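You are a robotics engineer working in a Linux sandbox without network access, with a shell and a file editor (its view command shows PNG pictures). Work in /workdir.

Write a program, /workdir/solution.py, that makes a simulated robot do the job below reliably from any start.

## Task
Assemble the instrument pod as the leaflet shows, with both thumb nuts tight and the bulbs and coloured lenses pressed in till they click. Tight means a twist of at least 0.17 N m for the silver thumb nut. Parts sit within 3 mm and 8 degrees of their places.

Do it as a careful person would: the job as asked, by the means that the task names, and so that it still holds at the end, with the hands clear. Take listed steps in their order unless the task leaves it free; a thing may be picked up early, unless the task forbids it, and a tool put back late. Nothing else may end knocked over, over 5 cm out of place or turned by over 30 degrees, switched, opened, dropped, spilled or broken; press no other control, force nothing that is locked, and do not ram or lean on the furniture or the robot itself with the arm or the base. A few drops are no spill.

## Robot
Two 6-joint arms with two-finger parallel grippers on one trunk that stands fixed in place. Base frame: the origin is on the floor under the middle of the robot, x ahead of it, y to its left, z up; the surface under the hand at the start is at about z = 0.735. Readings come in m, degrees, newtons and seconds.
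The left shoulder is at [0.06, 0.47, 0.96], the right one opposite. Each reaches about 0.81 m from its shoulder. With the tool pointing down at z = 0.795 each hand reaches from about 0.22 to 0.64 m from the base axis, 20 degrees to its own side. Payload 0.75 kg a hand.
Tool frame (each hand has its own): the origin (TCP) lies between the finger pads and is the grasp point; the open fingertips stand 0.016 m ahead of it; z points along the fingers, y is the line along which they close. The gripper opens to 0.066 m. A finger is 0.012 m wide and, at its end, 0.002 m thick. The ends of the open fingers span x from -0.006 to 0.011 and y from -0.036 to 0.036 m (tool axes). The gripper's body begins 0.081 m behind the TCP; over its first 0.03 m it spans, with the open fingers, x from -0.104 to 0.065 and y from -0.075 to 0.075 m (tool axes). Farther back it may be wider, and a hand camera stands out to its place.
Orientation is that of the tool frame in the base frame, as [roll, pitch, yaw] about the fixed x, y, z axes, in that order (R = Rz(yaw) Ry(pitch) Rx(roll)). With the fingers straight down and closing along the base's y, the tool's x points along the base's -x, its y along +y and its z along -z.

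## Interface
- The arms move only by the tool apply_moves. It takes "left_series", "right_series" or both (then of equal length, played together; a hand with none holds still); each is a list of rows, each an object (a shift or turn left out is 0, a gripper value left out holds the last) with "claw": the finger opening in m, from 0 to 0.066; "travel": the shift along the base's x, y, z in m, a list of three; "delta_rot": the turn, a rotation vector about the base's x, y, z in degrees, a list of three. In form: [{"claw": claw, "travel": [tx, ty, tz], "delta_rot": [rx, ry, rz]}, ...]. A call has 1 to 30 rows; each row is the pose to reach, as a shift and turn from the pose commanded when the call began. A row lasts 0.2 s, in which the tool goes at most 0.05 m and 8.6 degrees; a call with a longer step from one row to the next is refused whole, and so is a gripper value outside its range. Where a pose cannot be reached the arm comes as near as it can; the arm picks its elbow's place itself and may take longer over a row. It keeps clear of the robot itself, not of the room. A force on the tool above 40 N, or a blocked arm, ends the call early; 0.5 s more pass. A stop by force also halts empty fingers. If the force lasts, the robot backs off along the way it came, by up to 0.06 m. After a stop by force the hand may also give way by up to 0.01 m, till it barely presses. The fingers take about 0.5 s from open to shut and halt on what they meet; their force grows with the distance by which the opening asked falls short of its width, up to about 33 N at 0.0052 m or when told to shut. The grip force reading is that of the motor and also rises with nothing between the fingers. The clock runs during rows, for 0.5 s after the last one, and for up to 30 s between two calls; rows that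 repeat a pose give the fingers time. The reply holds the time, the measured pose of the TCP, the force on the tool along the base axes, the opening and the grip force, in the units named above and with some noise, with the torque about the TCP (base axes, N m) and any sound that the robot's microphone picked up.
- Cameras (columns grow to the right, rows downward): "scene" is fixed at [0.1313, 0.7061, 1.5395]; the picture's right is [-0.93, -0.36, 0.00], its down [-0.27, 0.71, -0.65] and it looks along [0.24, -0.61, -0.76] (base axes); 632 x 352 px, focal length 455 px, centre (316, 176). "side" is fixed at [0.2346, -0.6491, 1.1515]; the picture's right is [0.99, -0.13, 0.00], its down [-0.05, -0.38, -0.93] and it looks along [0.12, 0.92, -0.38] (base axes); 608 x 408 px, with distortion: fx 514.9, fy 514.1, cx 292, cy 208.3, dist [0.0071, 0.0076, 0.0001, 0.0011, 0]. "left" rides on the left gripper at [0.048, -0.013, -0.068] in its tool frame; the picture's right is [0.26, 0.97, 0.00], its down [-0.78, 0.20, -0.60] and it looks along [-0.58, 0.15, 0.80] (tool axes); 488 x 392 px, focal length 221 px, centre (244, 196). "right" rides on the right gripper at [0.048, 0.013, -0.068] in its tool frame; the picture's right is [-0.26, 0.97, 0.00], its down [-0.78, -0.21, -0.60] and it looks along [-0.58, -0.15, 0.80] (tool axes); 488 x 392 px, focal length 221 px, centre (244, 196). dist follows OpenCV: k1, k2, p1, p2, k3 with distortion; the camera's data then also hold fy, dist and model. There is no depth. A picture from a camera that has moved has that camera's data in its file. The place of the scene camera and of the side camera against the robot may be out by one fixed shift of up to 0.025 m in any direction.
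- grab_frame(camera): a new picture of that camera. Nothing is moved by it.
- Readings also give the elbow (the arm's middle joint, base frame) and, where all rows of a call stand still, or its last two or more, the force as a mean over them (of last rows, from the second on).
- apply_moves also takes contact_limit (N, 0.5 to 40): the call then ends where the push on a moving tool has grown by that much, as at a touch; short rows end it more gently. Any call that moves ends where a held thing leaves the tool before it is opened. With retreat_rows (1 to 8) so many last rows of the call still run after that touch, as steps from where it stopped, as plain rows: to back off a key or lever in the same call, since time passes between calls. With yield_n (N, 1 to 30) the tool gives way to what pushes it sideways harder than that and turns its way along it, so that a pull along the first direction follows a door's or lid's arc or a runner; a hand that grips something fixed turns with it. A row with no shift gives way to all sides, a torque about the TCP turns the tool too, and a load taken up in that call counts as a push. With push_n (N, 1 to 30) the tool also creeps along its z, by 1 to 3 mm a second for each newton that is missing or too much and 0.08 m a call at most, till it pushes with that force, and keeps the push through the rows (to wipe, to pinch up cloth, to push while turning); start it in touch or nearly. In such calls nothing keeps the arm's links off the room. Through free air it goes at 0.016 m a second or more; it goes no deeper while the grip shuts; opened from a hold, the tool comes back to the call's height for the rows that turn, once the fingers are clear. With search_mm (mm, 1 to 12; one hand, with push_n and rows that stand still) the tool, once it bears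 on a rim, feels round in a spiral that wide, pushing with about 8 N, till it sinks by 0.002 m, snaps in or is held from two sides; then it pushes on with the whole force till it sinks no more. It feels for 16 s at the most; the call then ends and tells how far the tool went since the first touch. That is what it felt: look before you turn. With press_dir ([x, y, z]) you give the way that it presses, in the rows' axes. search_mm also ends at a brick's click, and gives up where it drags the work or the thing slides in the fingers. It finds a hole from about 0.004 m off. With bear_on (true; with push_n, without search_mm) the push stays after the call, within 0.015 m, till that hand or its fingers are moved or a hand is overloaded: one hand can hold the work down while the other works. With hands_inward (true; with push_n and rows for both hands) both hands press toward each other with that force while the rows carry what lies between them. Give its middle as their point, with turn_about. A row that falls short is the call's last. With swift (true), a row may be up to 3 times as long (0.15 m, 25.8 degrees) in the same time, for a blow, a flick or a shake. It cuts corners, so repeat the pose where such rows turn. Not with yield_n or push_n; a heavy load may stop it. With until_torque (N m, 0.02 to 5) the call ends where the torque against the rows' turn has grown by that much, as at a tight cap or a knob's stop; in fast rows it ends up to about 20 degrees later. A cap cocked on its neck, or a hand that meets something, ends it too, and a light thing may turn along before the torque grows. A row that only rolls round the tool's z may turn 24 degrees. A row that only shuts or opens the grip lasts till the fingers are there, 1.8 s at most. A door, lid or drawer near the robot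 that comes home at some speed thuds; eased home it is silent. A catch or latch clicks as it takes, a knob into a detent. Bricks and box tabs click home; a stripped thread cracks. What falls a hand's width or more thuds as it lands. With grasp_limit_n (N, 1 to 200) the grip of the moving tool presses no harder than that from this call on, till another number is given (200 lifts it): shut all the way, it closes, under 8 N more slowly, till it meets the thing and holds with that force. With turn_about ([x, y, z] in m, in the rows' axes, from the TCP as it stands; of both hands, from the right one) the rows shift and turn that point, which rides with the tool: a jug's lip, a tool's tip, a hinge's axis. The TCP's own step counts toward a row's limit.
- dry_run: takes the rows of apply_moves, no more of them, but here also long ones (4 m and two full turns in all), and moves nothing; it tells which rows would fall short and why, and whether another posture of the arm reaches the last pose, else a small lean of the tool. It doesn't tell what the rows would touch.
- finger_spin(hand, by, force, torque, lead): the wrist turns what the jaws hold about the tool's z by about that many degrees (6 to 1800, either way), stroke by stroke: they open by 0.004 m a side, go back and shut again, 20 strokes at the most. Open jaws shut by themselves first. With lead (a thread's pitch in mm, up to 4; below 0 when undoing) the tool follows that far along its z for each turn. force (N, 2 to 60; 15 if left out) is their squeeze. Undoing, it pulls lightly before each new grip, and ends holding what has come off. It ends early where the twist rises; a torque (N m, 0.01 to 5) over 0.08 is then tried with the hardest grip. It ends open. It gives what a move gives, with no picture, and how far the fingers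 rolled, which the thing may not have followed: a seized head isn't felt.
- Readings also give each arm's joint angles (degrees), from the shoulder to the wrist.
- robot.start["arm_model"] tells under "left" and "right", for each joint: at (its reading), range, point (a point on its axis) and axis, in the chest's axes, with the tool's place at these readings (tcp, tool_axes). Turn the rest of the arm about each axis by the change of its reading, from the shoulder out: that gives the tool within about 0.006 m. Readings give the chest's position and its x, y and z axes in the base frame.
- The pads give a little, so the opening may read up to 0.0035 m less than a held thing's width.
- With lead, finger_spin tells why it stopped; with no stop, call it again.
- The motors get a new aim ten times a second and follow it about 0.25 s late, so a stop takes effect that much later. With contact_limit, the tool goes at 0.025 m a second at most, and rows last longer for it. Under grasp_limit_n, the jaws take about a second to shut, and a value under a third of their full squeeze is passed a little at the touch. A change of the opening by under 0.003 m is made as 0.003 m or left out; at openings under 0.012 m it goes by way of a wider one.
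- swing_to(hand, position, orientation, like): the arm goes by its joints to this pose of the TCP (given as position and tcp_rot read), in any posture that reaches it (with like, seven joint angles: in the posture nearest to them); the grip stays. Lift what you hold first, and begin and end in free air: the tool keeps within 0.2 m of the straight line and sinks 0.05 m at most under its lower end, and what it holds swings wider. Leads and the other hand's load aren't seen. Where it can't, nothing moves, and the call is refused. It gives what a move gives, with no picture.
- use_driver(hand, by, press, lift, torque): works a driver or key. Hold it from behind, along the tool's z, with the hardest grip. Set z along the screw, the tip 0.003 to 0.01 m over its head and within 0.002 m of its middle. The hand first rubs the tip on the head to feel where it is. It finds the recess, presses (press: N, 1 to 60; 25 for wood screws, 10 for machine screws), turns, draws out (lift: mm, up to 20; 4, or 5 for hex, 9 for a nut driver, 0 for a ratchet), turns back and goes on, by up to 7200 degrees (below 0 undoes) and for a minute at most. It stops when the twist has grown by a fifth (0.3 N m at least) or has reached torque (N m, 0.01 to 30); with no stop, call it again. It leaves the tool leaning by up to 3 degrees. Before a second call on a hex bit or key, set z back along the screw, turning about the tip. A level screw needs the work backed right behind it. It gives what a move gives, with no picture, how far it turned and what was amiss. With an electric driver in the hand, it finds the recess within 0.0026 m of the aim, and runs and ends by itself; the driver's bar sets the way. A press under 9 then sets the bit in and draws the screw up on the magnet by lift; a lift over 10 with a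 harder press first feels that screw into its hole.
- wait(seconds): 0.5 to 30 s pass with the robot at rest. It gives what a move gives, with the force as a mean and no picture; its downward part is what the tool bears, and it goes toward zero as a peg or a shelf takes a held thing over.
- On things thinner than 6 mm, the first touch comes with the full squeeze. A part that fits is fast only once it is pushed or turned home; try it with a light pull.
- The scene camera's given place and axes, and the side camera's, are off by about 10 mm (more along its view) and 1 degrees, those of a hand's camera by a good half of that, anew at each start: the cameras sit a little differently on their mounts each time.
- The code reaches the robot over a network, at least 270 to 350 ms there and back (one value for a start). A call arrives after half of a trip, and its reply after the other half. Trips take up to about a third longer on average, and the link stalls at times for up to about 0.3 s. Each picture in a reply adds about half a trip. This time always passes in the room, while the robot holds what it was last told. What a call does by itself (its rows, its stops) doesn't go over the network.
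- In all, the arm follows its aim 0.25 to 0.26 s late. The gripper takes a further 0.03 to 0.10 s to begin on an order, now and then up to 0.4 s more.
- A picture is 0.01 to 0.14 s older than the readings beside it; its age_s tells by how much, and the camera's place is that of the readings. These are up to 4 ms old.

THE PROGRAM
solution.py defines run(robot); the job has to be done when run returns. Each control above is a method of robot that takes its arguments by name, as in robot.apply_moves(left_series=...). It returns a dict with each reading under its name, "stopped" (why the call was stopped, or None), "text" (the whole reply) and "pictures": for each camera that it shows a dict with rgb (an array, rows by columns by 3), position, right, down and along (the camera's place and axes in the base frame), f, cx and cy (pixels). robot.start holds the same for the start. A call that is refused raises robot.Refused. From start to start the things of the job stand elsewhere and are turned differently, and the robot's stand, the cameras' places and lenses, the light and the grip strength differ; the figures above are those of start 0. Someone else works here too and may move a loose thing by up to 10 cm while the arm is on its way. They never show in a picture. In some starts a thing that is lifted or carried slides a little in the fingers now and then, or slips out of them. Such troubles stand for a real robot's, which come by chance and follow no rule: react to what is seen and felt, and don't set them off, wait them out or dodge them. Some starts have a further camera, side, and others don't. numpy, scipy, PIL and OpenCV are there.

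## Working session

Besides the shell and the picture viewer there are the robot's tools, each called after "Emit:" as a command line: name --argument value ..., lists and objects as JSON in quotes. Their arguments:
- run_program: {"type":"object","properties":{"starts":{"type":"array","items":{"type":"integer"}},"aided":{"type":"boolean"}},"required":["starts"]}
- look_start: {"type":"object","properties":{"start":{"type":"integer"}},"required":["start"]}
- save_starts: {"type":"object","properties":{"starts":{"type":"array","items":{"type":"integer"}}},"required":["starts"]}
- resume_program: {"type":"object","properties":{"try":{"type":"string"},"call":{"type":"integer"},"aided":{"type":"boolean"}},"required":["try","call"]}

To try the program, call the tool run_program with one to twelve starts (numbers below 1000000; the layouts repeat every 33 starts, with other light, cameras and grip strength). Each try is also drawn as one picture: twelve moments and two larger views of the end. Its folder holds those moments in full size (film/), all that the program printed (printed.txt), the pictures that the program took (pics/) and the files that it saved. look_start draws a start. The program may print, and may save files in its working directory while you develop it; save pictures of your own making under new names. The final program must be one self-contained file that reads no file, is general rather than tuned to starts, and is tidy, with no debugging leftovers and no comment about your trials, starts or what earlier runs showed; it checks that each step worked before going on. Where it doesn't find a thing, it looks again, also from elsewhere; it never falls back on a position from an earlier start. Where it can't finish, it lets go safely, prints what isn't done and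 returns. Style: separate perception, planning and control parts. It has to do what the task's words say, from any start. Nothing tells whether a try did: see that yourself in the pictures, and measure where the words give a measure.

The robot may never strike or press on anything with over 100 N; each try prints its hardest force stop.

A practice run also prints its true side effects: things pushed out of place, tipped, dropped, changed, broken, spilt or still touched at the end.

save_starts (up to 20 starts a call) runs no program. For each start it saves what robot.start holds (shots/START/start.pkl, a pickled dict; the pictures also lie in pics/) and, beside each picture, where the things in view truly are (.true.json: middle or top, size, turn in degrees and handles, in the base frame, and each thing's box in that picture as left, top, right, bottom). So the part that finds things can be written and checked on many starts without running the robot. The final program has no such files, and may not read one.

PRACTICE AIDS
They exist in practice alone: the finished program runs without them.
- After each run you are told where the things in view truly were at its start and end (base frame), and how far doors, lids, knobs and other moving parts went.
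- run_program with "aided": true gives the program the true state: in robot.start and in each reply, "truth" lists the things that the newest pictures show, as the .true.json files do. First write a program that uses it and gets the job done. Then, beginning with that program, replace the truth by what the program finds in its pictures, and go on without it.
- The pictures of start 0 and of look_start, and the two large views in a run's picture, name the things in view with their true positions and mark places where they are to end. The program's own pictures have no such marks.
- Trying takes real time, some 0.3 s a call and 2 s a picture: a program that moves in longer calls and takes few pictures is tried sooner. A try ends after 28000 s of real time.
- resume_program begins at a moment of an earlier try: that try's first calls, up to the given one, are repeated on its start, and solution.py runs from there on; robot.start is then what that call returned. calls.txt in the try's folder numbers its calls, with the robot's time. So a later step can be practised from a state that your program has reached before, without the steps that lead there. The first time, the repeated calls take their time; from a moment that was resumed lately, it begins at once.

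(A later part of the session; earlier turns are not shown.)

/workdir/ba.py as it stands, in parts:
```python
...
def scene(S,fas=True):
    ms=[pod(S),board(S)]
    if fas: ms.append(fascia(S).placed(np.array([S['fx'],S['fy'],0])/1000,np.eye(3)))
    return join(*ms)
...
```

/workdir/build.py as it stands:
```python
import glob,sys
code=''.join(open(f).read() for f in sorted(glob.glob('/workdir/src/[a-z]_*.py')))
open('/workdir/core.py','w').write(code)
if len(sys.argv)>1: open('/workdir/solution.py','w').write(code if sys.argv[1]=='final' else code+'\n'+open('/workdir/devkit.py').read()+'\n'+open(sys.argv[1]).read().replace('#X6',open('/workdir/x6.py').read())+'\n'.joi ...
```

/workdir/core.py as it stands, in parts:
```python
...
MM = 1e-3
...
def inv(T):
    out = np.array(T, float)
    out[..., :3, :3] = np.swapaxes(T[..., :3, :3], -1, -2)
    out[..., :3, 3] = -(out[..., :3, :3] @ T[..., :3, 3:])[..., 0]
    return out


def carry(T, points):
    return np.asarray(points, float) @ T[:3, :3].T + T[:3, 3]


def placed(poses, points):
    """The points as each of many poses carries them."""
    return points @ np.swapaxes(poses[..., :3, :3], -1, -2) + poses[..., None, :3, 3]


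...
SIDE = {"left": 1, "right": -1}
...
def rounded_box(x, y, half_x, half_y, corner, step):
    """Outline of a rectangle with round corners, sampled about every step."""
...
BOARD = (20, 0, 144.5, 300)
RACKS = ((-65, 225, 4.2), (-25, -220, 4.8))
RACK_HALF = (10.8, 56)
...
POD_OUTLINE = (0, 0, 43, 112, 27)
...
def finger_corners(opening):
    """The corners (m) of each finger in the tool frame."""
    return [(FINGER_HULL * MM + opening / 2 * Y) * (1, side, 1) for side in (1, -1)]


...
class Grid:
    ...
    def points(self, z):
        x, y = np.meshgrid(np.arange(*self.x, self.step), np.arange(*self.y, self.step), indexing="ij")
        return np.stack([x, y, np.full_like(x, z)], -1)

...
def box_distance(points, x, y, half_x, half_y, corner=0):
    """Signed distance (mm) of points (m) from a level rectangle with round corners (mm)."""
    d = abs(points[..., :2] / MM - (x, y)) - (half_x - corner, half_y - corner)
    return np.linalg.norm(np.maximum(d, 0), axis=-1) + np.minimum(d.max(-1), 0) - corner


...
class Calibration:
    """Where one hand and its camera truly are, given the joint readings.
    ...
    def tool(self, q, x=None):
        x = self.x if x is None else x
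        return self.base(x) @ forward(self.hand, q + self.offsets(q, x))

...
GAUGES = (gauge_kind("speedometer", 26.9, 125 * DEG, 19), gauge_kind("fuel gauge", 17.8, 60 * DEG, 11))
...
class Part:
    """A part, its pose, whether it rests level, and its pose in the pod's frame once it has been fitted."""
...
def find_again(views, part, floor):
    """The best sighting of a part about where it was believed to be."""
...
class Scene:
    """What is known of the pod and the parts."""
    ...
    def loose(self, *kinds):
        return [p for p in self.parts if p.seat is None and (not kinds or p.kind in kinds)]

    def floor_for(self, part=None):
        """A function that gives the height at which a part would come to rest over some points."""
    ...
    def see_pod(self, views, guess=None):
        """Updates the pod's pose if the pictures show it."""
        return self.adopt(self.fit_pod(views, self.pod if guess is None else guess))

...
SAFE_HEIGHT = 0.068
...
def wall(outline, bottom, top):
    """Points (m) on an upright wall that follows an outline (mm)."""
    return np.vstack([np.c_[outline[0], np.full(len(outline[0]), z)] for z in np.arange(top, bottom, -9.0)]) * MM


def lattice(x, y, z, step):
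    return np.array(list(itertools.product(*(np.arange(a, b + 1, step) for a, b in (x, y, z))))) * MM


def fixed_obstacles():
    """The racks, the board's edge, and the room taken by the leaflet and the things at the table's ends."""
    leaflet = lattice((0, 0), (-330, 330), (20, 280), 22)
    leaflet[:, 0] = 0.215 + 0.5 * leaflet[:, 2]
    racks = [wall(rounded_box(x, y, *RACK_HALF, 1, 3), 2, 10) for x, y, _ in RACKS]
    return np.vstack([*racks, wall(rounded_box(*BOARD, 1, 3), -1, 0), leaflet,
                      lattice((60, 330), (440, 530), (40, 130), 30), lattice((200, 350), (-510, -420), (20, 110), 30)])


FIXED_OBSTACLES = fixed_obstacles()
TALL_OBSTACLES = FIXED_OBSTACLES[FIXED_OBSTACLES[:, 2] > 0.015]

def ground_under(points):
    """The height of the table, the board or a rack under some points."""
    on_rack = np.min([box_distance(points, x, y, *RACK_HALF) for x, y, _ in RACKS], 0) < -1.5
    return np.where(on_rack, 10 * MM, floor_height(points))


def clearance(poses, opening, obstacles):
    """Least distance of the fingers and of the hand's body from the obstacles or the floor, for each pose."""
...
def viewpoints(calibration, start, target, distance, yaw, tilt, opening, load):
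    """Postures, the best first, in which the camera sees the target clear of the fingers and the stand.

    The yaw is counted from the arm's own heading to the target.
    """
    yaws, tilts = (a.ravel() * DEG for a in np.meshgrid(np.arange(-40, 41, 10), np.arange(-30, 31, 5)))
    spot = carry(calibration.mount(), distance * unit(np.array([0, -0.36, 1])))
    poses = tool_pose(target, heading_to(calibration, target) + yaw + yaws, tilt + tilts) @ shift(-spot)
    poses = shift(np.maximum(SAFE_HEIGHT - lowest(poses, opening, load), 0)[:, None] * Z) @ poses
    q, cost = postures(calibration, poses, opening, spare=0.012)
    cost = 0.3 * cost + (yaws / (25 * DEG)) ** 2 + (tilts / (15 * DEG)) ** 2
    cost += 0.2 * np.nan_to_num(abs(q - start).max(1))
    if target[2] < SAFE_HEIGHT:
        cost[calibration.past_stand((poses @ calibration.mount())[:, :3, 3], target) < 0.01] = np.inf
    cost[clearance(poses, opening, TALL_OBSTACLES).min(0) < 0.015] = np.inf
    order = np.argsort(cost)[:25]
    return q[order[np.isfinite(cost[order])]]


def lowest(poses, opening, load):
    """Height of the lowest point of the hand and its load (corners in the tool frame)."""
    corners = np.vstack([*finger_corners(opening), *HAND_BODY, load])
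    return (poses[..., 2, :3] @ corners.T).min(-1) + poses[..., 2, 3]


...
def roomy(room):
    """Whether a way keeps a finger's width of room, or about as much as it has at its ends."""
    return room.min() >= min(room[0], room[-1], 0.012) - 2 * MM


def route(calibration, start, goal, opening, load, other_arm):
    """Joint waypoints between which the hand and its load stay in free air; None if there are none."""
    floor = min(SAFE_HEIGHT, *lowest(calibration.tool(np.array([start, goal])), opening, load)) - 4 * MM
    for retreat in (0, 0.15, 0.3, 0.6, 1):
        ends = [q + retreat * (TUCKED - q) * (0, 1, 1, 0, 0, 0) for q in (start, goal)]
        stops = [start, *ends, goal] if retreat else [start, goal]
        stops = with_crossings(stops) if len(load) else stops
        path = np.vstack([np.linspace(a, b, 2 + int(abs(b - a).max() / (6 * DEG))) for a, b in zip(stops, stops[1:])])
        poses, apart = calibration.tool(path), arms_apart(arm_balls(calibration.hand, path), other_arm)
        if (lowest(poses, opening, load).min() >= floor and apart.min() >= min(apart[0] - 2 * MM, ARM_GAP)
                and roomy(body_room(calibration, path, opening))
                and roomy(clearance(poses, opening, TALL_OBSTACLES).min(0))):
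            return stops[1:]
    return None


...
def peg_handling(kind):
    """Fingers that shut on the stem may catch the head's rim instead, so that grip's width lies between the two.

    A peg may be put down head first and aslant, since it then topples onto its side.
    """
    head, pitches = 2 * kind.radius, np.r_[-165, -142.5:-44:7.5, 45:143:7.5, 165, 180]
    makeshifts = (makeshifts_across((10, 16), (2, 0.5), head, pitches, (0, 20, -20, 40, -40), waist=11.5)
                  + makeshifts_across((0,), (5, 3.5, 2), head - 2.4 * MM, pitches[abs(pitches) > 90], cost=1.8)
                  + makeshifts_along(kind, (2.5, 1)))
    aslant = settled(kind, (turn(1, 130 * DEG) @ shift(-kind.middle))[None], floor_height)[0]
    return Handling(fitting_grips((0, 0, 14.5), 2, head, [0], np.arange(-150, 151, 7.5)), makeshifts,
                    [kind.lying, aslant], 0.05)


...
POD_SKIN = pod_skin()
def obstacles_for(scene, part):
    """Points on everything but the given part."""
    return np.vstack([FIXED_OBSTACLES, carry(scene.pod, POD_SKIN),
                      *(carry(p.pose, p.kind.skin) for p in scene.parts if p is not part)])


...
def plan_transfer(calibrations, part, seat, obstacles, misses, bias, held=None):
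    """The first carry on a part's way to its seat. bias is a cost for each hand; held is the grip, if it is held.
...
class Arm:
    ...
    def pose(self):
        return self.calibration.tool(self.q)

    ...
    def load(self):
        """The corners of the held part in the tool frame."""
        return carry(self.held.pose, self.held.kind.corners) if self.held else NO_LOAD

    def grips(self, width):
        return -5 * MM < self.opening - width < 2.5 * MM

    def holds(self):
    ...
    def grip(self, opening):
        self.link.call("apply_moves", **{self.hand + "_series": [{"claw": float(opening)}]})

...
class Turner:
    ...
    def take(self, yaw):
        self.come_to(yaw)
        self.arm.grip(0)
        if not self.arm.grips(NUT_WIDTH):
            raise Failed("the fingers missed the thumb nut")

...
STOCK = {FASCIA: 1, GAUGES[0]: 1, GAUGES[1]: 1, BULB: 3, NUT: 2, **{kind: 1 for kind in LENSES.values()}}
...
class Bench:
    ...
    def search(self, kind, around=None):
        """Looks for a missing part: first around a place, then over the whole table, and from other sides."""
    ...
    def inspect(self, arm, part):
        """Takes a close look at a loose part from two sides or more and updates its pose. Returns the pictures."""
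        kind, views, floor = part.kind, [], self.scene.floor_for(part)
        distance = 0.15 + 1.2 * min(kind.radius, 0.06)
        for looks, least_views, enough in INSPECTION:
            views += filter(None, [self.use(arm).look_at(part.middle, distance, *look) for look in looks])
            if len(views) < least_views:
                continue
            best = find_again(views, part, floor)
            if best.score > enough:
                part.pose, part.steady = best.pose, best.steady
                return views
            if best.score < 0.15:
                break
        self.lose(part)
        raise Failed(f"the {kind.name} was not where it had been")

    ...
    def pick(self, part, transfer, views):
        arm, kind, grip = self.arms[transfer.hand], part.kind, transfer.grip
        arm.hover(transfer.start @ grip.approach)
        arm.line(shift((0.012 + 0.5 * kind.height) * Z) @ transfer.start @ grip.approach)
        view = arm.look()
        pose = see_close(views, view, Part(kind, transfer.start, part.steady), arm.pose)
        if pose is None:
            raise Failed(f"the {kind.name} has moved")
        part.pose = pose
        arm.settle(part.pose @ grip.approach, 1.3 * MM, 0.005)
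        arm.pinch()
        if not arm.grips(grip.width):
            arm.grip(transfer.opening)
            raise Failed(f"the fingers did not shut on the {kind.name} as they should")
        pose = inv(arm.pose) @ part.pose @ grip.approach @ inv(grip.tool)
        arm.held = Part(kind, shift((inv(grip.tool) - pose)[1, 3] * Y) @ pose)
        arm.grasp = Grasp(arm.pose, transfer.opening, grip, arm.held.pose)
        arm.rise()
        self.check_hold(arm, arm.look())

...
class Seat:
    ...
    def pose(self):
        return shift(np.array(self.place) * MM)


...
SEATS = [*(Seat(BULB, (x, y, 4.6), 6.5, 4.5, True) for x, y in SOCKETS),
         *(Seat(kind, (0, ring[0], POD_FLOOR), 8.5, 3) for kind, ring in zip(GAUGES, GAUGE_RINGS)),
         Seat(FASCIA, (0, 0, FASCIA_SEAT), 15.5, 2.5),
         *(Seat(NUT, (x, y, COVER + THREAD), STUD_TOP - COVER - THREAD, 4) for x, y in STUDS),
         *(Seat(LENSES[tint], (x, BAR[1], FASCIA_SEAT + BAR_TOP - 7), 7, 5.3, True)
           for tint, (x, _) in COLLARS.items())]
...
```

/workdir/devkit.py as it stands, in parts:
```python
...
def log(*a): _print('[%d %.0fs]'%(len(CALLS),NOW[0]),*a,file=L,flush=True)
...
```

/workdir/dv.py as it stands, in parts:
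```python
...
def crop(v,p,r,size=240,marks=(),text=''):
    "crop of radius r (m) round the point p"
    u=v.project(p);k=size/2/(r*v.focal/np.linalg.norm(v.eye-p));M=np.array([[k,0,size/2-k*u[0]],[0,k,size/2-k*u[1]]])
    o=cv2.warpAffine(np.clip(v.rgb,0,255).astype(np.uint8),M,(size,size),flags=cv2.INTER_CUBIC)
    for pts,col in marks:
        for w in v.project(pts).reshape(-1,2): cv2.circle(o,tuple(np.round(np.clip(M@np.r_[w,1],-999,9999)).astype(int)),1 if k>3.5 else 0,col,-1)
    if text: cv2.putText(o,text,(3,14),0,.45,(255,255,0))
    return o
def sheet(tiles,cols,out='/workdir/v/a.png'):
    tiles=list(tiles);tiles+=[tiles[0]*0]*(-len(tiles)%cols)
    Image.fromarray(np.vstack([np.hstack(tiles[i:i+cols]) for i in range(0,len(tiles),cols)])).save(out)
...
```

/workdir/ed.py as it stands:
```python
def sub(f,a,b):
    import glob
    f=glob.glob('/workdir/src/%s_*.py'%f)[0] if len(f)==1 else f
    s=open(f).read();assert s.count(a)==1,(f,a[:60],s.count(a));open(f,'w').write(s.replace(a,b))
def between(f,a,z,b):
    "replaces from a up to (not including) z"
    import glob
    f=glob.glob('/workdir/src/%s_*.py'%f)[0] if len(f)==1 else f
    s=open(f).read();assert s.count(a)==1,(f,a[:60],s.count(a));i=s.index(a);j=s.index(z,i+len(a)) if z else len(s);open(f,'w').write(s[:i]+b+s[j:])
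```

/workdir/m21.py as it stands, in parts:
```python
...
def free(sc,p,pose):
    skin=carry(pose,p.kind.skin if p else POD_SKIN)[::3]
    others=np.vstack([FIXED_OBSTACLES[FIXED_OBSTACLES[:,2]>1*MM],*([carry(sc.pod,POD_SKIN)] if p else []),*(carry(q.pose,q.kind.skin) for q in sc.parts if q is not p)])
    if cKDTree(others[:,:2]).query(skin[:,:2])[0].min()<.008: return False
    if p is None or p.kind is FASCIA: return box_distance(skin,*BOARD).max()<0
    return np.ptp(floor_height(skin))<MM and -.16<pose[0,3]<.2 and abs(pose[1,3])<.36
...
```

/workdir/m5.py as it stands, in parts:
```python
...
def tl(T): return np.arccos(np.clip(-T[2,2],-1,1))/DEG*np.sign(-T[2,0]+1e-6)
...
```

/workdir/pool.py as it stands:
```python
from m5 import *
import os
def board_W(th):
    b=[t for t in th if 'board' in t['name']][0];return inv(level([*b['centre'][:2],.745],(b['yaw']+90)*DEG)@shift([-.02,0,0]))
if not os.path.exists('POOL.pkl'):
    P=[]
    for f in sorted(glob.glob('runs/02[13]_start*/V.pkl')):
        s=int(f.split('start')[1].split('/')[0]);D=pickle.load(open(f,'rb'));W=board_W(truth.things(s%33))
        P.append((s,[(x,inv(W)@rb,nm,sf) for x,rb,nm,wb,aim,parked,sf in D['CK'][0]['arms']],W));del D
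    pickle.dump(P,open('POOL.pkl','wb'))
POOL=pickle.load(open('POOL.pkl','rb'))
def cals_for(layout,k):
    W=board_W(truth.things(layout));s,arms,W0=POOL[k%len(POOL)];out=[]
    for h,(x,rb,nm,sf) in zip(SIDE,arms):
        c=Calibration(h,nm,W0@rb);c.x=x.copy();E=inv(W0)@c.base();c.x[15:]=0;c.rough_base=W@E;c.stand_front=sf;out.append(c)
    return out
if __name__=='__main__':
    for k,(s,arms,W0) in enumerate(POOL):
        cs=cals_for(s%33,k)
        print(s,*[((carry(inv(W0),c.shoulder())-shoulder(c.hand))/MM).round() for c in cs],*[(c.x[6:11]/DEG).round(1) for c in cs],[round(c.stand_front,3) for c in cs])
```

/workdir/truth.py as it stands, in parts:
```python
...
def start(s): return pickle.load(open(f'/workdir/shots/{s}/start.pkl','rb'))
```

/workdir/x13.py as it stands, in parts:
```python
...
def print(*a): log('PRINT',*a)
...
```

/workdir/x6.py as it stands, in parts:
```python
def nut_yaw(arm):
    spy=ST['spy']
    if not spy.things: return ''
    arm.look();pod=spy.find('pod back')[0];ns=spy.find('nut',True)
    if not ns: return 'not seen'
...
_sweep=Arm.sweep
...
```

```bash
cd /workdir && sed -n '/^\[124 /,/^\[176 /p' runs/033_start7/log.txt | grep -v TRUTH | cut -c1-170 | head -40; for s in 6 9 12 27; do echo "=== $s"; grep -E "DROP|PRINT|GAVE|EXC|PICK" runs/033_start$s/log.txt | cut -c1-110 | sed -E 's/^\[([0-9]+) [0-9]+s\] +/\1 /; s/PRINT Trying again: /~/; s/ open.*//' | tr '\n' '|' | cut -c1-1300; echo; done
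```

```text
[124 278s] PICK bulb left relay 31/8 MAKESHIFT 1.4 w12 skew0 roll30 cost 10.1 open 17/24
[127 282s]   see_close share 0.68 [-0.2 0.1 0.0 0.1 0.1 0.9]
[127 282s]   close [-0.2 0.0 -0.0 0.0 0.0 0.8]
[130 288s]   settle [0.2 -0.8 2.7 -0.2 -0.3 -0.0]
[132 291s]   pinch 0.0 2
[134 295s]   FAILED in fit the fingers did not shut on the bulb as they should
[134 295s] PRINT Trying again: the fingers did not shut on the bulb as they should
[134 295s] SEAT bulb (25, -8, 4.6)
[143 338s]   inspect bulb left [37 11 10] 0.73/t90 0.51/t90 0.51/t90 0.48/t90 0.47/t90 views 3
[144 364s] PICK bulb left relay 7/8 roll0 cost 5.7 open 24/24
[151 375s]   see_close share 0.69 [0.3 0.2 -0.0 0.0 0.0 1.5]
[151 375s]   close [0.3 0.1 0.0 -0.2 -0.0 1.0]
[152 378s]   settle [0.4 1.2 -0.8 -0.1 0.1 0.1]
[154 385s]   pinch 13.9 33
[156 388s]   held 0.63/67 [-0.1 1.6 -0.8 -0.0 -0.1 -0.1] open 13.9
[160 395s]   held 0.64/66 [-0.1 0.1 0.1 -0.0 -0.2 -0.1] open 13.9
[168 409s] LOSE bulb [140 220 6]
[175 420s] stock fasci[117 0 14] t0 speed[47 252 17] t0 fuel [67 323 7] t0 bulb[-104 289 6] t90 bulb[-110 -33 6] t90 thumb[52 -151 6] t0 thumb[181 -196 2] t90 green[24 -2
[175 420s]   FAILED in inspect the bulb was not where it had been
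[175 420s]   FAILED in fit the bulb was not where it had been
[175 420s] PRINT Trying again: the bulb was not where it had been
[175 420s] SEAT bulb (25, -8, 4.6)
[179 438s]   inspect bulb left [-110 -34 6] 0.83/t90 0.81/t90 0.36/t90 0.36/t90 views 2
[180 449s] PICK bulb left relay 0/-15 MAKESHIFT 0.8 w27 skew0 roll0 cost 4.2 open 39/39
[185 457s]   see_close share 0.74 [0.2 0.3 -0.0 0.1 -0.0 -1.9]
[185 457s]   close [0.1 0.3 -0.1 -0.2 0.0 -1.1]
[186 461s]   settle [0.1 0.9 0.1 0.3 0.0 0.0]
[188 465s]   pinch 25.4 31
[190 467s]   held 0.71/74 [0.3 -0.5 -0.1 0.0 0.0 0.1] open 25.4
[193 472s]   held 0.83/86 [-0.1 0.0 0.1 0.2 -0.0 -0.1] open 25.4
[201 486s]   inspect bulb left [-101 -18 6] 0.89/t90 0.88/t90 0.43/t90 0.43/t90 0.25/t0 views 2
[202 489s] PICK bulb left final 38/-52 roll-0 cost 1.8 open 24/24
[209 500s]   see_close share 0.77 [-0.5 0.0 0.0 -0.1 0.1 0.1]
[209 500s]   close [-0.3 0.2 0.1 0.0 -0.0 0.5]
[211 505s]   settle [0.6 -1.2 0.9 -0.1 -0.1 -0.0]
[213 508s]   pinch 10.9 33
[215 511s]   held 0.79/41 [-0.2 0.1 -0.2 -0.1 -0.1 -0.1] open 10.9
[220 519s]   held 0.85/45 [0.1 -0.1 0.0 0.0 -0.0 0.0] open 10.9
[220 519s]   pod 0.21/10 [-5.4 10.2 -0.2 0.0 -0.0 5.0]
[222 522s]   pod 0.35/55 [-5.0 10.5 -1.3 -0.2 0.2 8.8]
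=== 6
67 PICK fascia right final -23/-22 roll-0 cost 0.3|102 PICK thumb nut right final -23/-22 roll0 cost 0.2|119 DROP thumb nut [1 85 67]|132 ~dropped|167 ~the thumb nut was not where it had been|170 ~no way was found to bring the thumb nut to its place|199 GAVE UP 6 the thumb nut was not where it had been|206 PICK green lens right final 45/-45 roll0 cost 0.7|224 DROP green lens [20 -22 68]|235 ~dropped|241 PICK green lens left final 37/-52 roll-0 cost 1.6|304 PICK blue lens right relay -22/-23 roll-0 cost 2.4|324 PICK blue lens right final 37/-52 roll-0 cost 0.8|339 DROP blue lens [11 5 74]|395 ~dropped|440 ~no blue lens was found|485 ~no blue lens was found|530 GAVE UP 9 no blue lens was found|

=== 9
67 PICK fascia right final -23/-22 roll-0 cost 0.3|102 PICK thumb nut right final -22/-22 roll0 cost 0.1|119 DROP thumb nut [5 83 66]|132 ~dropped|204 ~the thumb nut was not where it had been|235 ~the thumb nut was not where it had been|306 GAVE UP 6 the thumb nut was not where it had been|313 PICK green lens right relay -7/-8 roll0 cost 2.1|334 PICK green lens right final 45/-45 roll0 cost 0.6|350 DROP green lens [27 15 69]|361 ~dropped|366 PICK green lens right relay 7/8 roll-0 cost 2.5|386 PICK green lens right final 45/-45 roll-0 cost 0.7|429 PICK blue lens right final 38/-52 roll0 cost 1.4|445 DROP blue lens [7 30 75]|500 ~dropped|545 ~no blue lens was found|623 ~the blue lens was not where it had been|668 GAVE UP 9 no blue lens was found|

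=== 12
69 PICK fascia left final -23/-22 roll-0 cost 0.5|104 PICK thumb nut right final -30/-30 roll-0 cost 0.4|120 DROP thumb nut [-3 71 67]|133 ~dropped|198 ~the thumb nut was not where it had been|221 ~the thumb nut was not where it had been|293 GAVE UP 6 the thumb nut was not where it had been|300 PICK green lens right final 37/-52 roll0 cost 0.7|318 DROP green lens [14 -35 75]|329 ~dropped|334 PICK green lens right final -15/-15 roll-0 cost 0.1|373 PICK blue lens right relay 0/0 roll0 cost 2.2|395 PICK blue lens right final 45/-45 roll-0 cost 0.7|410 DROP blue lens [-1 -28 72]|421 ~dropped|428 PICK blue lens right relay 15/15 MAKESHIFT 0.8 w18 skew0 roll0 cost 3.9|449 PICK blue lens left final 37/-52 roll-0 cost 1.1|

=== 27
67 PICK fascia right final -23/-22 roll0 cost 0.3|104 PICK thumb nut right final -22/-22 roll-0 cost 0.2|118 DROP thumb nut [-1 87 68]|131 ~dropped|185 ~the thumb nut was not where it had been|196 ~the thumb nut was not where it had been|218 GAVE UP 6 the thumb nut was not where it had been|223 PICK green lens left relay -7/-7 roll-0 cost 2.1|244 PICK green lens left final 45/-45 roll-0 cost 0.7|261 DROP green lens [13 -24 68]|273 ~dropped|278 PICK green lens right relay -0/0 roll0 cost 2.1|299 PICK green lens right final 45/-45 roll0 cost 0.6|346 PICK blue lens right relay 0/0 roll0 cost 2.2|368 PICK blue lens right final 45/-45 roll-0 cost 0.7|386 DROP blue lens [12 18 69]|397 ~dropped|402 PICK blue lens right final -7/-7 roll-0 cost 0.0|
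```

```bash
cd /workdir && cat sv.py; python3 sv.py 033_start7 120 165 0 4 | tail -3
```

```text
"sv.py run first last [radius mm | 0 = whole] [cols]: the views between two call numbers"
from dv import *
import sys,os
D=load(sys.argv[1]);a,b=int(sys.argv[2]),int(sys.argv[3]);r=float(sys.argv[4]) if len(sys.argv)>4 else 22;cols=int(sys.argv[5]) if len(sys.argv)>5 else (6 if r else 3);T=[]
for e in D['V']:
    if a<=e['call']<=b:
        if r:
            p=carry(e['tool'],[.003,0,.014]) if e['held'] or not e['marks'] else e['marks'][0].mean(0) if len(e['marks'][0]) else carry(e['tool'],[.003,0,.014])
            T.append(crop(e["v"],p,r*MM,int(os.environ.get("PX",240)),[(m,c) for m,c in zip(e['marks'],[(255,0,255),(0,255,255),(255,255,0)]*9)],str(e['call'])))
        else:
            o=overlay(e['v'],np.vstack(e['marks']+[np.zeros((0,3))]),1 if cols<4 else .7);cv2.putText(o,'%d %s'%(e['call'],e['by']),(3,14),0,.45,(255,255,0));T.append(o)
sheet(T,cols)
```

View /workdir/v/a.png

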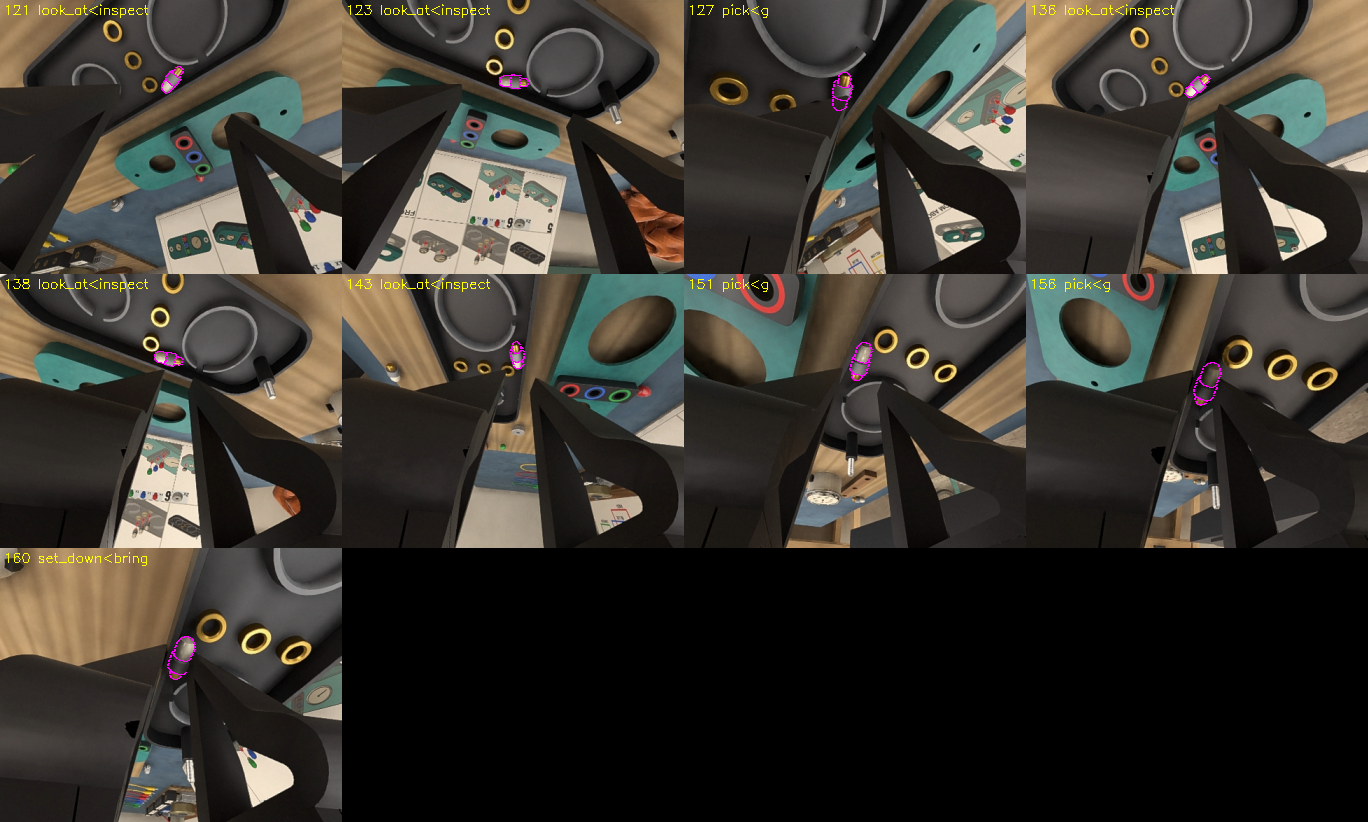

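```bash
cd /workdir && export OMP_NUM_THREADS=1; sed -n '/^def plan_transfer/,/^def plan_press/p' src/f_planning.py | tail -n +16 | head -30; cat > m37.py <<'E'
import glob,re,numpy as np,collections
D=collections.defaultdict(list)
for f in sorted(glob.glob('runs/02[0-9]_*/log.txt')+glob.glob('runs/033_*/log.txt')):
    kind=None
    for l in open(f):
        m=re.search(r'PICK (.*?) (left|right) (\w+) (\S+)( MAKESHIFT \S+ w(\d+) skew(\d+))?',l)
        if m: kind=(m[1].split()[-1],m[6],m[7] and int(m[7])>0)
        m=re.search(r'held \S+ \[.*\] open (\S+)',l)
        if m and kind: D[kind].append(float(m[1]));kind=None
for k in sorted(D,key=str): a=np.sort(D[k]);print(k,len(a),a[:2],np.median(a),a[-4:])
E
python3 m37.py; cat > m38.py <<'E'
from m5 import *
import core
D=load('033_start4');ck=[c for c in D['CK'] if c['n']==4][0]
cals=[]
for h,(x,rb,nm,*_,sf) in zip(SIDE,ck['arms']): c=Calibration(h,nm,rb);c.x=x;c.stand_front=sf;cals.append(c)
K={k.name:k for k in STOCK};sc=Scene();sc.pod=D['scene'][0];sc.parts=[Part(K[n],*r) for n,*r in D['scene'][1]]
p=sc.loose(GAUGES[1])[0];print(p.middle/MM,p.pose[2,2],p.steady)
ob=obstacles_for(sc,p)
for name,o in (('all',ob),('no leaflet',ob[~((ob[:,0]>.21)&(ob[:,2]>.015))])):
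    try: tr=plan_transfer(cals,p,sc.pod@SEATS[4].pose,o,([],[]),(0,0));print(name,tr.cost,tl(tr.start@tr.grip.approach),tr.final)
    except Failed as e: print(name,e)
E
python3 m38.py; python3 sv.py 033_start4 470 480 0 4
```

```text
        return cheapest_chain(start, sites(grips, seat[None]), first, least_stops, *rests)

    handling = HANDLING[kind]
    transfer = chain(handling.grips)
    if transfer is None or transfer.cost > STOP_COST + 1:
        grips = handling.grips
        if handling.makeshifts and not held:
            grips = grips + sites(handling.makeshifts, pose[None], True).best_grips(6)
        places, crowding = resting_places(part, obstacles)
        risk = 6 * np.outer(np.linalg.norm(places[:, :3, 3] - pose[:3, 3], axis=1), [grip.taking for grip in grips])
        transfer = chain(grips, sites(grips, places), STOP_COST + crowding[:, None] + risk)
    if transfer is None:
        raise Failed(f"no way was found to bring the {kind.name} to its place")
    return transfer


# ======================================================================================
# Planning: pressing with shut fingers, and turning a nut while the other hand holds the pod down
# ======================================================================================

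TURNING_OPENING = 0.036
SHORT_STROKE = np.linspace(8, -8, 5)
BRACE_SPOTS = np.array([(x * side, y, COVER) for side in (1, -1) for x, y in (
    (22, 92), (30, 78), (35, 20), (30, -30), (31, -53), (28, -75), (22, -92))]) * MM


def plan_press(calibration, spots, spot_costs, other_arm, obstacles):
('bulb', '12', False) 3 [10.8 10.8] 10.8 [10.8 10.8 10.9]
('bulb', '12', True) 12 [10.6 10.7] 10.9 [10.9 10.9 12.2 12.2]
('bulb', '27', False) 20 [24.6 25.3] 25.4 [25.5 25.5 25.6 25.6]
('bulb', '7', False) 1 [6.7] 6.7 [6.7]
('bulb', None, None) 197 [10.6 10.6] 10.9 [11.  11.  11.1 13.9]
('fascia', None, None) 51 [21. 21.] 21.1 [21.3 21.3 21.3 21.3]
('gauge', None, None) 44 [34.6 35.7] 36.9 [37.4 37.4 37.6 37.8]
('lens', '13', False) 7 [11.2 11.4] 11.4 [11.4 11.5 11.5 11.6]
('lens', '13', True) 12 [11.4 11.6] 13.05 [13.3 13.3 13.4 13.6]
('lens', '18', False) 6 [16.7 16.7] 16.75 [16.7 16.8 16.9 17. ]
('lens', None, None) 193 [11.2 11.2] 11.4 [11.6 11.6 11.7 12.9]
('nut', '24', False) 2 [23.3 23.4] 23.35 [23.3 23.4]
('nut', None, None) 101 [23.3 23.3] 23.6 [24. 24. 24. 24.]
('speedometer', None, None) 32 [54.1 55.2] 55.4 [56.9 56.9 57.  57.1]
[262.9  238.56   7.4 ] 0.9999368466435449 True
all no way was found to bring the fuel gauge to its place
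no leaflet 0.5999039133389791 -30.573185317661498 True
```

View /workdir/v/a.png

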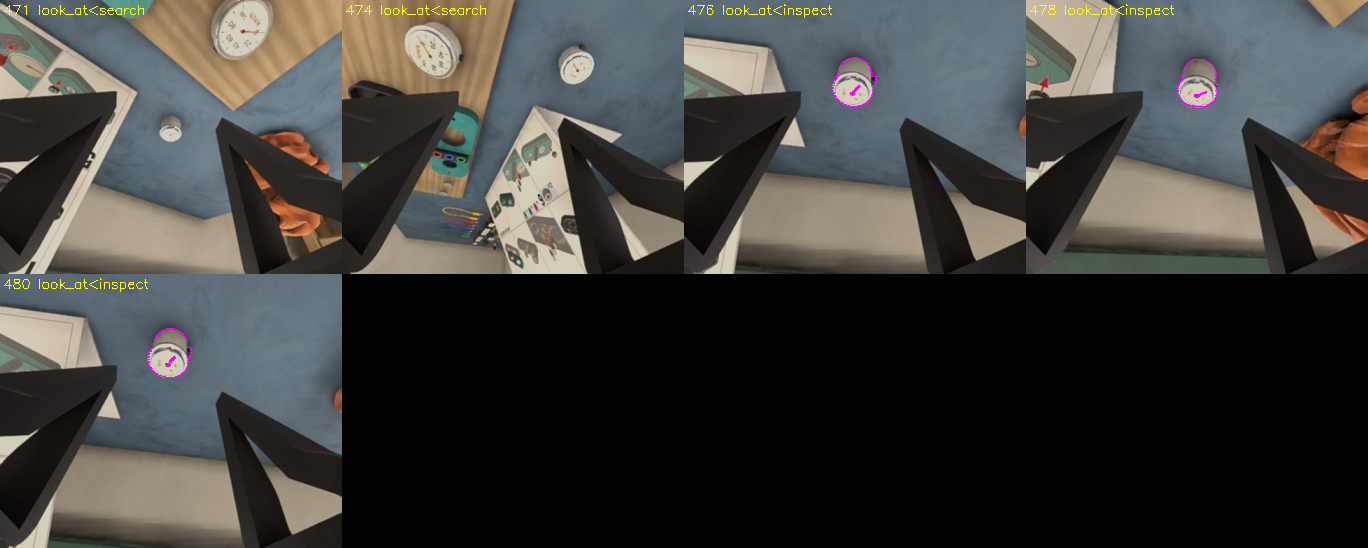

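```bash
cd /workdir && export OMP_NUM_THREADS=1; python3 - <<'E'
from ed import *
between('f','def fixed_obstacles():','def ground_under(points):','''LEAFLET_FOOT, LEAFLET_SLANT = 0.215, 0.5
LEAFLET = lattice((0, 0), (-330, 330), (20, 280), 22)
LEAFLET[:, 0] = LEAFLET_FOOT + LEAFLET_SLANT * LEAFLET[:, 2]
TABLE_ENDS = np.vstack([lattice((60, 330), (440, 530), (40, 130), 30), lattice((200, 350), (-510, -420), (20, 110), 30)])
LOW_OBSTACLES = np.vstack([*(wall(rounded_box(x, y, *RACK_HALF, 1, 3), 2, 10) for x, y, _ in RACKS),
                           wall(rounded_box(*BOARD, 1, 3), -1, 0)])


def tall_obstacles(free=np.zeros((0, 3))):
    """The room that the leaflet and the things at the table's ends may take. The leaflet is behind the free points."""
    back = (free[:, 0] - LEAFLET_SLANT * np.maximum(free[:, 2], 0) + 0.01 - LEAFLET_FOOT).max(initial=0)
    return np.vstack([LEAFLET + back * X, TABLE_ENDS])


''')
sub('f','clearance(poses, opening, TALL_OBSTACLES).min(0) < 0.015','clearance(poses, opening, tall_obstacles()).min(0) < 0.015')
sub('f','''    floor = min(SAFE_HEIGHT, *lowest(calibration.tool(np.array([start, goal])), opening, load)) - 4 * MM
''','''    tools = calibration.tool(np.array([start, goal]))
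    floor = min(SAFE_HEIGHT, *lowest(tools, opening, load)) - 4 * MM
    obstacles = tall_obstacles(placed(tools, np.vstack(finger_corners(opening))).reshape(-1, 3))
''')
sub('f','roomy(clearance(poses, opening, TALL_OBSTACLES).min(0))','roomy(clearance(poses, opening, obstacles).min(0))')
sub('f','np.vstack([FIXED_OBSTACLES, carry(scene.pod, POD_SKIN),','np.vstack([LOW_OBSTACLES, tall_obstacles(carry(part.pose, part.kind.corners)), carry(scene.pod, POD_SKIN),')
sub('f','head - 2.4 * MM','head - 2 * MM')
sub('g','''    def grips(self, width):
        return -5 * MM < self.opening - width < 2.5 * MM
''','''    def grips(self, width, more=2.5 * MM):
        return -5 * MM < self.opening - width < more
''')
sub('h','if not arm.grips(grip.width):','if not arm.grips(grip.width, 1.4 * MM):')
sub('h','''        """Takes a close look at a loose part from two sides or more and updates its pose. Returns the pictures."""
        kind, views, floor = part.kind, [], self.scene.floor_for(part)
''','''        """Takes a close look at a loose part from two sides or more and updates its pose. Returns the pictures.

        Where the part lies in or next to the pod, the pod is measured anew as well.
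        """
        kind, views = part.kind, []
''')
sub('h','''            best = find_again(views, part, floor)
''','''            if box_distance(carry(inv(self.scene.pod), part.middle), *POD_OUTLINE) < 15 + kind.height / MM / 2:
                self.scene.see_pod(views)
            best = find_again(views, part, self.scene.floor_for(part))
''')
E
grep -n "FIXED_OBST\|TALL_OBST" src/*.py; python3 build.py final; python3 m38.py; cat m21.py | head -60
```

```text
[262.9  238.56   7.4 ] 0.9999368466435449 True
all 0.5999039133389791 -30.573185317661498 True
no leaflet 0.5999039133389791 -30.573185317661498 True
from pool import *
def free(sc,p,pose):
    skin=carry(pose,p.kind.skin if p else POD_SKIN)[::3]
    others=np.vstack([FIXED_OBSTACLES[FIXED_OBSTACLES[:,2]>1*MM],*([carry(sc.pod,POD_SKIN)] if p else []),*(carry(q.pose,q.kind.skin) for q in sc.parts if q is not p)])
    if cKDTree(others[:,:2]).query(skin[:,:2])[0].min()<.008: return False
    if p is None or p.kind is FASCIA: return box_distance(skin,*BOARD).max()<0
    return np.ptp(floor_height(skin))<MM and -.16<pose[0,3]<.2 and abs(pose[1,3])<.36
def move(sc,rng,which):
    for _ in range(400):
        p=None if which=='pod' else [q for q in sc.parts if q.kind is FASCIA][0] if which=='fascia' else sc.parts[rng.integers(len(sc.parts))]
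        a=rng.uniform(0,2*np.pi);d=rng.uniform(.03,.1)*np.array([np.cos(a),np.sin(a),0]);old=sc.pod if p is None else p.pose
        pose=shift(old[:3,3]+d)@turn(2,rng.uniform(-15,15)*DEG)@shift(-old[:3,3])@old
        if free(sc,p,pose):
            if p is None: sc.pod=pose
            else: p.pose=settled(p.kind,pose[None],sc.floor_for(p))[0]
            return '%s%s'%(p.kind.name if p else 'pod',(d[:2]/MM).round())
    return 'none'
def sample(i,which):
    rng=np.random.default_rng(i);s=i%33;sc,_=scene_of(s,rng.integers(2));cals=cals_for(s,rng.integers(24));out=[];t0=time.time()
    what=move(sc,rng,which) if which!='none' else ''
    for K,seat in seats():
        sc.pod=sc.pod@level([*rng.normal(0,1.2*MM,2),0],rng.normal(0,.4*DEG))
        for q in sc.fitted(): q.pose=sc.pod@q.seat
        p=[p for p in sc.parts if p.kind is K and p.seat is None][0];o=K.name[:4]+':';worst=0
        for leg in range(5):
            try: tr=plan_transfer(cals,p,sc.pod@seat,obstacles_for(sc,p),([],[]),(0,0))
            except Failed: o+='FAIL%s'%(p.middle/MM).round();worst=99;break
            o+='LR'[tr.hand]+'(%.0f)'%tr.cost;p.pose=tr.goal if tr.final or tr.goal[2,2]>-.1 else level(tr.goal[:3,3]*(1,1,0),np.arctan2(tr.goal[1,2],tr.goal[0,2]))@K.lying;worst=max(worst,tr.cost)
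            if tr.final: break
        else: worst=99;o+='LOOP'
        p.seat=seat;p.pose=sc.pod@seat
        if K is NUT:
            home=np.r_[seat[:2,3],COVER*MM]
            try: plan_teamwork(cals,sc.pod,carry(sc.pod,home),obstacles_for(sc,p))
            except Failed: o+='TEAMFAIL';worst=99
            p.seat=shift(home);sc.pod=sc.pod@level([*rng.normal(0,2*MM,2),0],rng.normal(-3*DEG,2.5*DEG))
        if worst>9: out.append(o)
    print(i,s,what,'%.0fs'%(time.time()-t0),*out,flush=True)
if __name__=='__main__':
    for i in range(int(sys.argv[2]),int(sys.argv[3])): sample(i,sys.argv[1])
```

```bash
cd /workdir && export OMP_NUM_THREADS=1; cat > m39.py <<'E'
from m5 import *
import core
def case(s):
    D=load('033_start%d'%s);K={k.name:k for k in STOCK};sc=Scene();sc.pod=D['scene'][0];sc.parts=[Part(K[n],*r) for n,*r in D['scene'][1] if n!='fuel gauge']
    L=open('runs/033_start%d/log.txt'%s).read();n=int(re.search(r'\[(\d+) \d+s\] DROP fuel',L)[1]);m=re.search(r'TRUTH \[(.*?)\] t(\d+)',L[L.index('DROP fuel'):])
    V=[e for e in D['V'] if e['call']>n and 'look_at' in e['by']]
    ck=[c for c in D['CK'] if c['n']==4][0];cals=[]
    for h,(x,rb,nm,*_,sf) in zip(SIDE,ck['arms']): c=Calibration(h,nm,rb);c.x=x;c.stand_front=sf;cals.append(c)
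    return sc,V,np.array(m[1].split(),float)*MM,int(m[2]),cals
if __name__=='__main__':
    T=[]
    for s in (1,2,5,10,14,16):
        sc,V,p,t,_=case(s);T+=[crop(e['v'],p,.045,230,text='%d t%d'%(s,t)) for e in V[3:6]]
    sheet(T,6)
E
python3 m39.py
```

```text
(no output)
```

View /workdir/v/a.png

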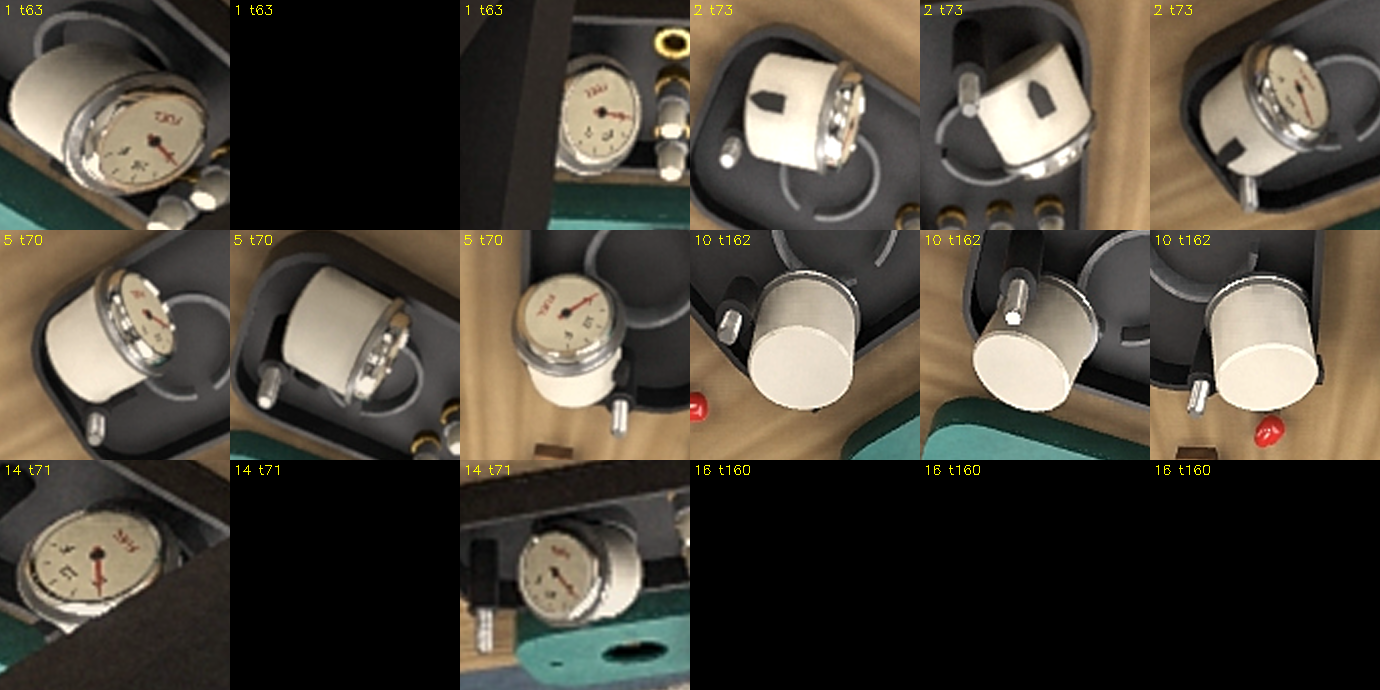

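```bash
cd /workdir && python3 build.py final && python3 lint.py; wc -l solution.py src/*.py; ls runs | tail -5; diff <(cat final_031.py) solution.py | wc -l; nproc
```

```text
unused local hole in board_edges
unused local opening in finger_corners
unused local bare in wood_colour
unused local edges_for in fit_shape
unused local reach in lambda
unused local step in probes
unused local ring in best_views
unused local total in tint_share
unused local count in tint_share
unused local floor in find_parts
unused local kinds in fitted
unused local kinds in loose
unused local known in take_stock
unused local ring in stands_at
unused local outline in wall
unused local tools in stand_room
unused local front in stand_room
unused local calibration in postures
unused local poses in postures
unused local opening in postures
unused local spare in postures
unused local bend in postures
unused local middle in with_crossings
unused local point in fitting_grips
unused local bite in fitting_grips
unused local width in fitting_grips
unused local pitches in fitting_grips
unused local kind in makeshifts_along
unused local bites in makeshifts_along
unused local spots in resting_places
unused local last in command
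unused local q in push
unused local yaw in search
unused local tilt in search
unused local arm in inspect
unused local distance in inspect
unused: []
odd attrs: set()
long: [(962, 121), (1344, 121)] 2755
  2754 solution.py
   198 src/a_geometry.py
   168 src/b_edges.py
   107 src/c_shapes.py
   262 src/d_calibration.py
   575 src/e_parts.py
   551 src/f_planning.py
   348 src/g_control.py
   545 src/h_task.py
  5508 total
033_start4
033_start5
033_start6
033_start7
033_start9
197
2
```

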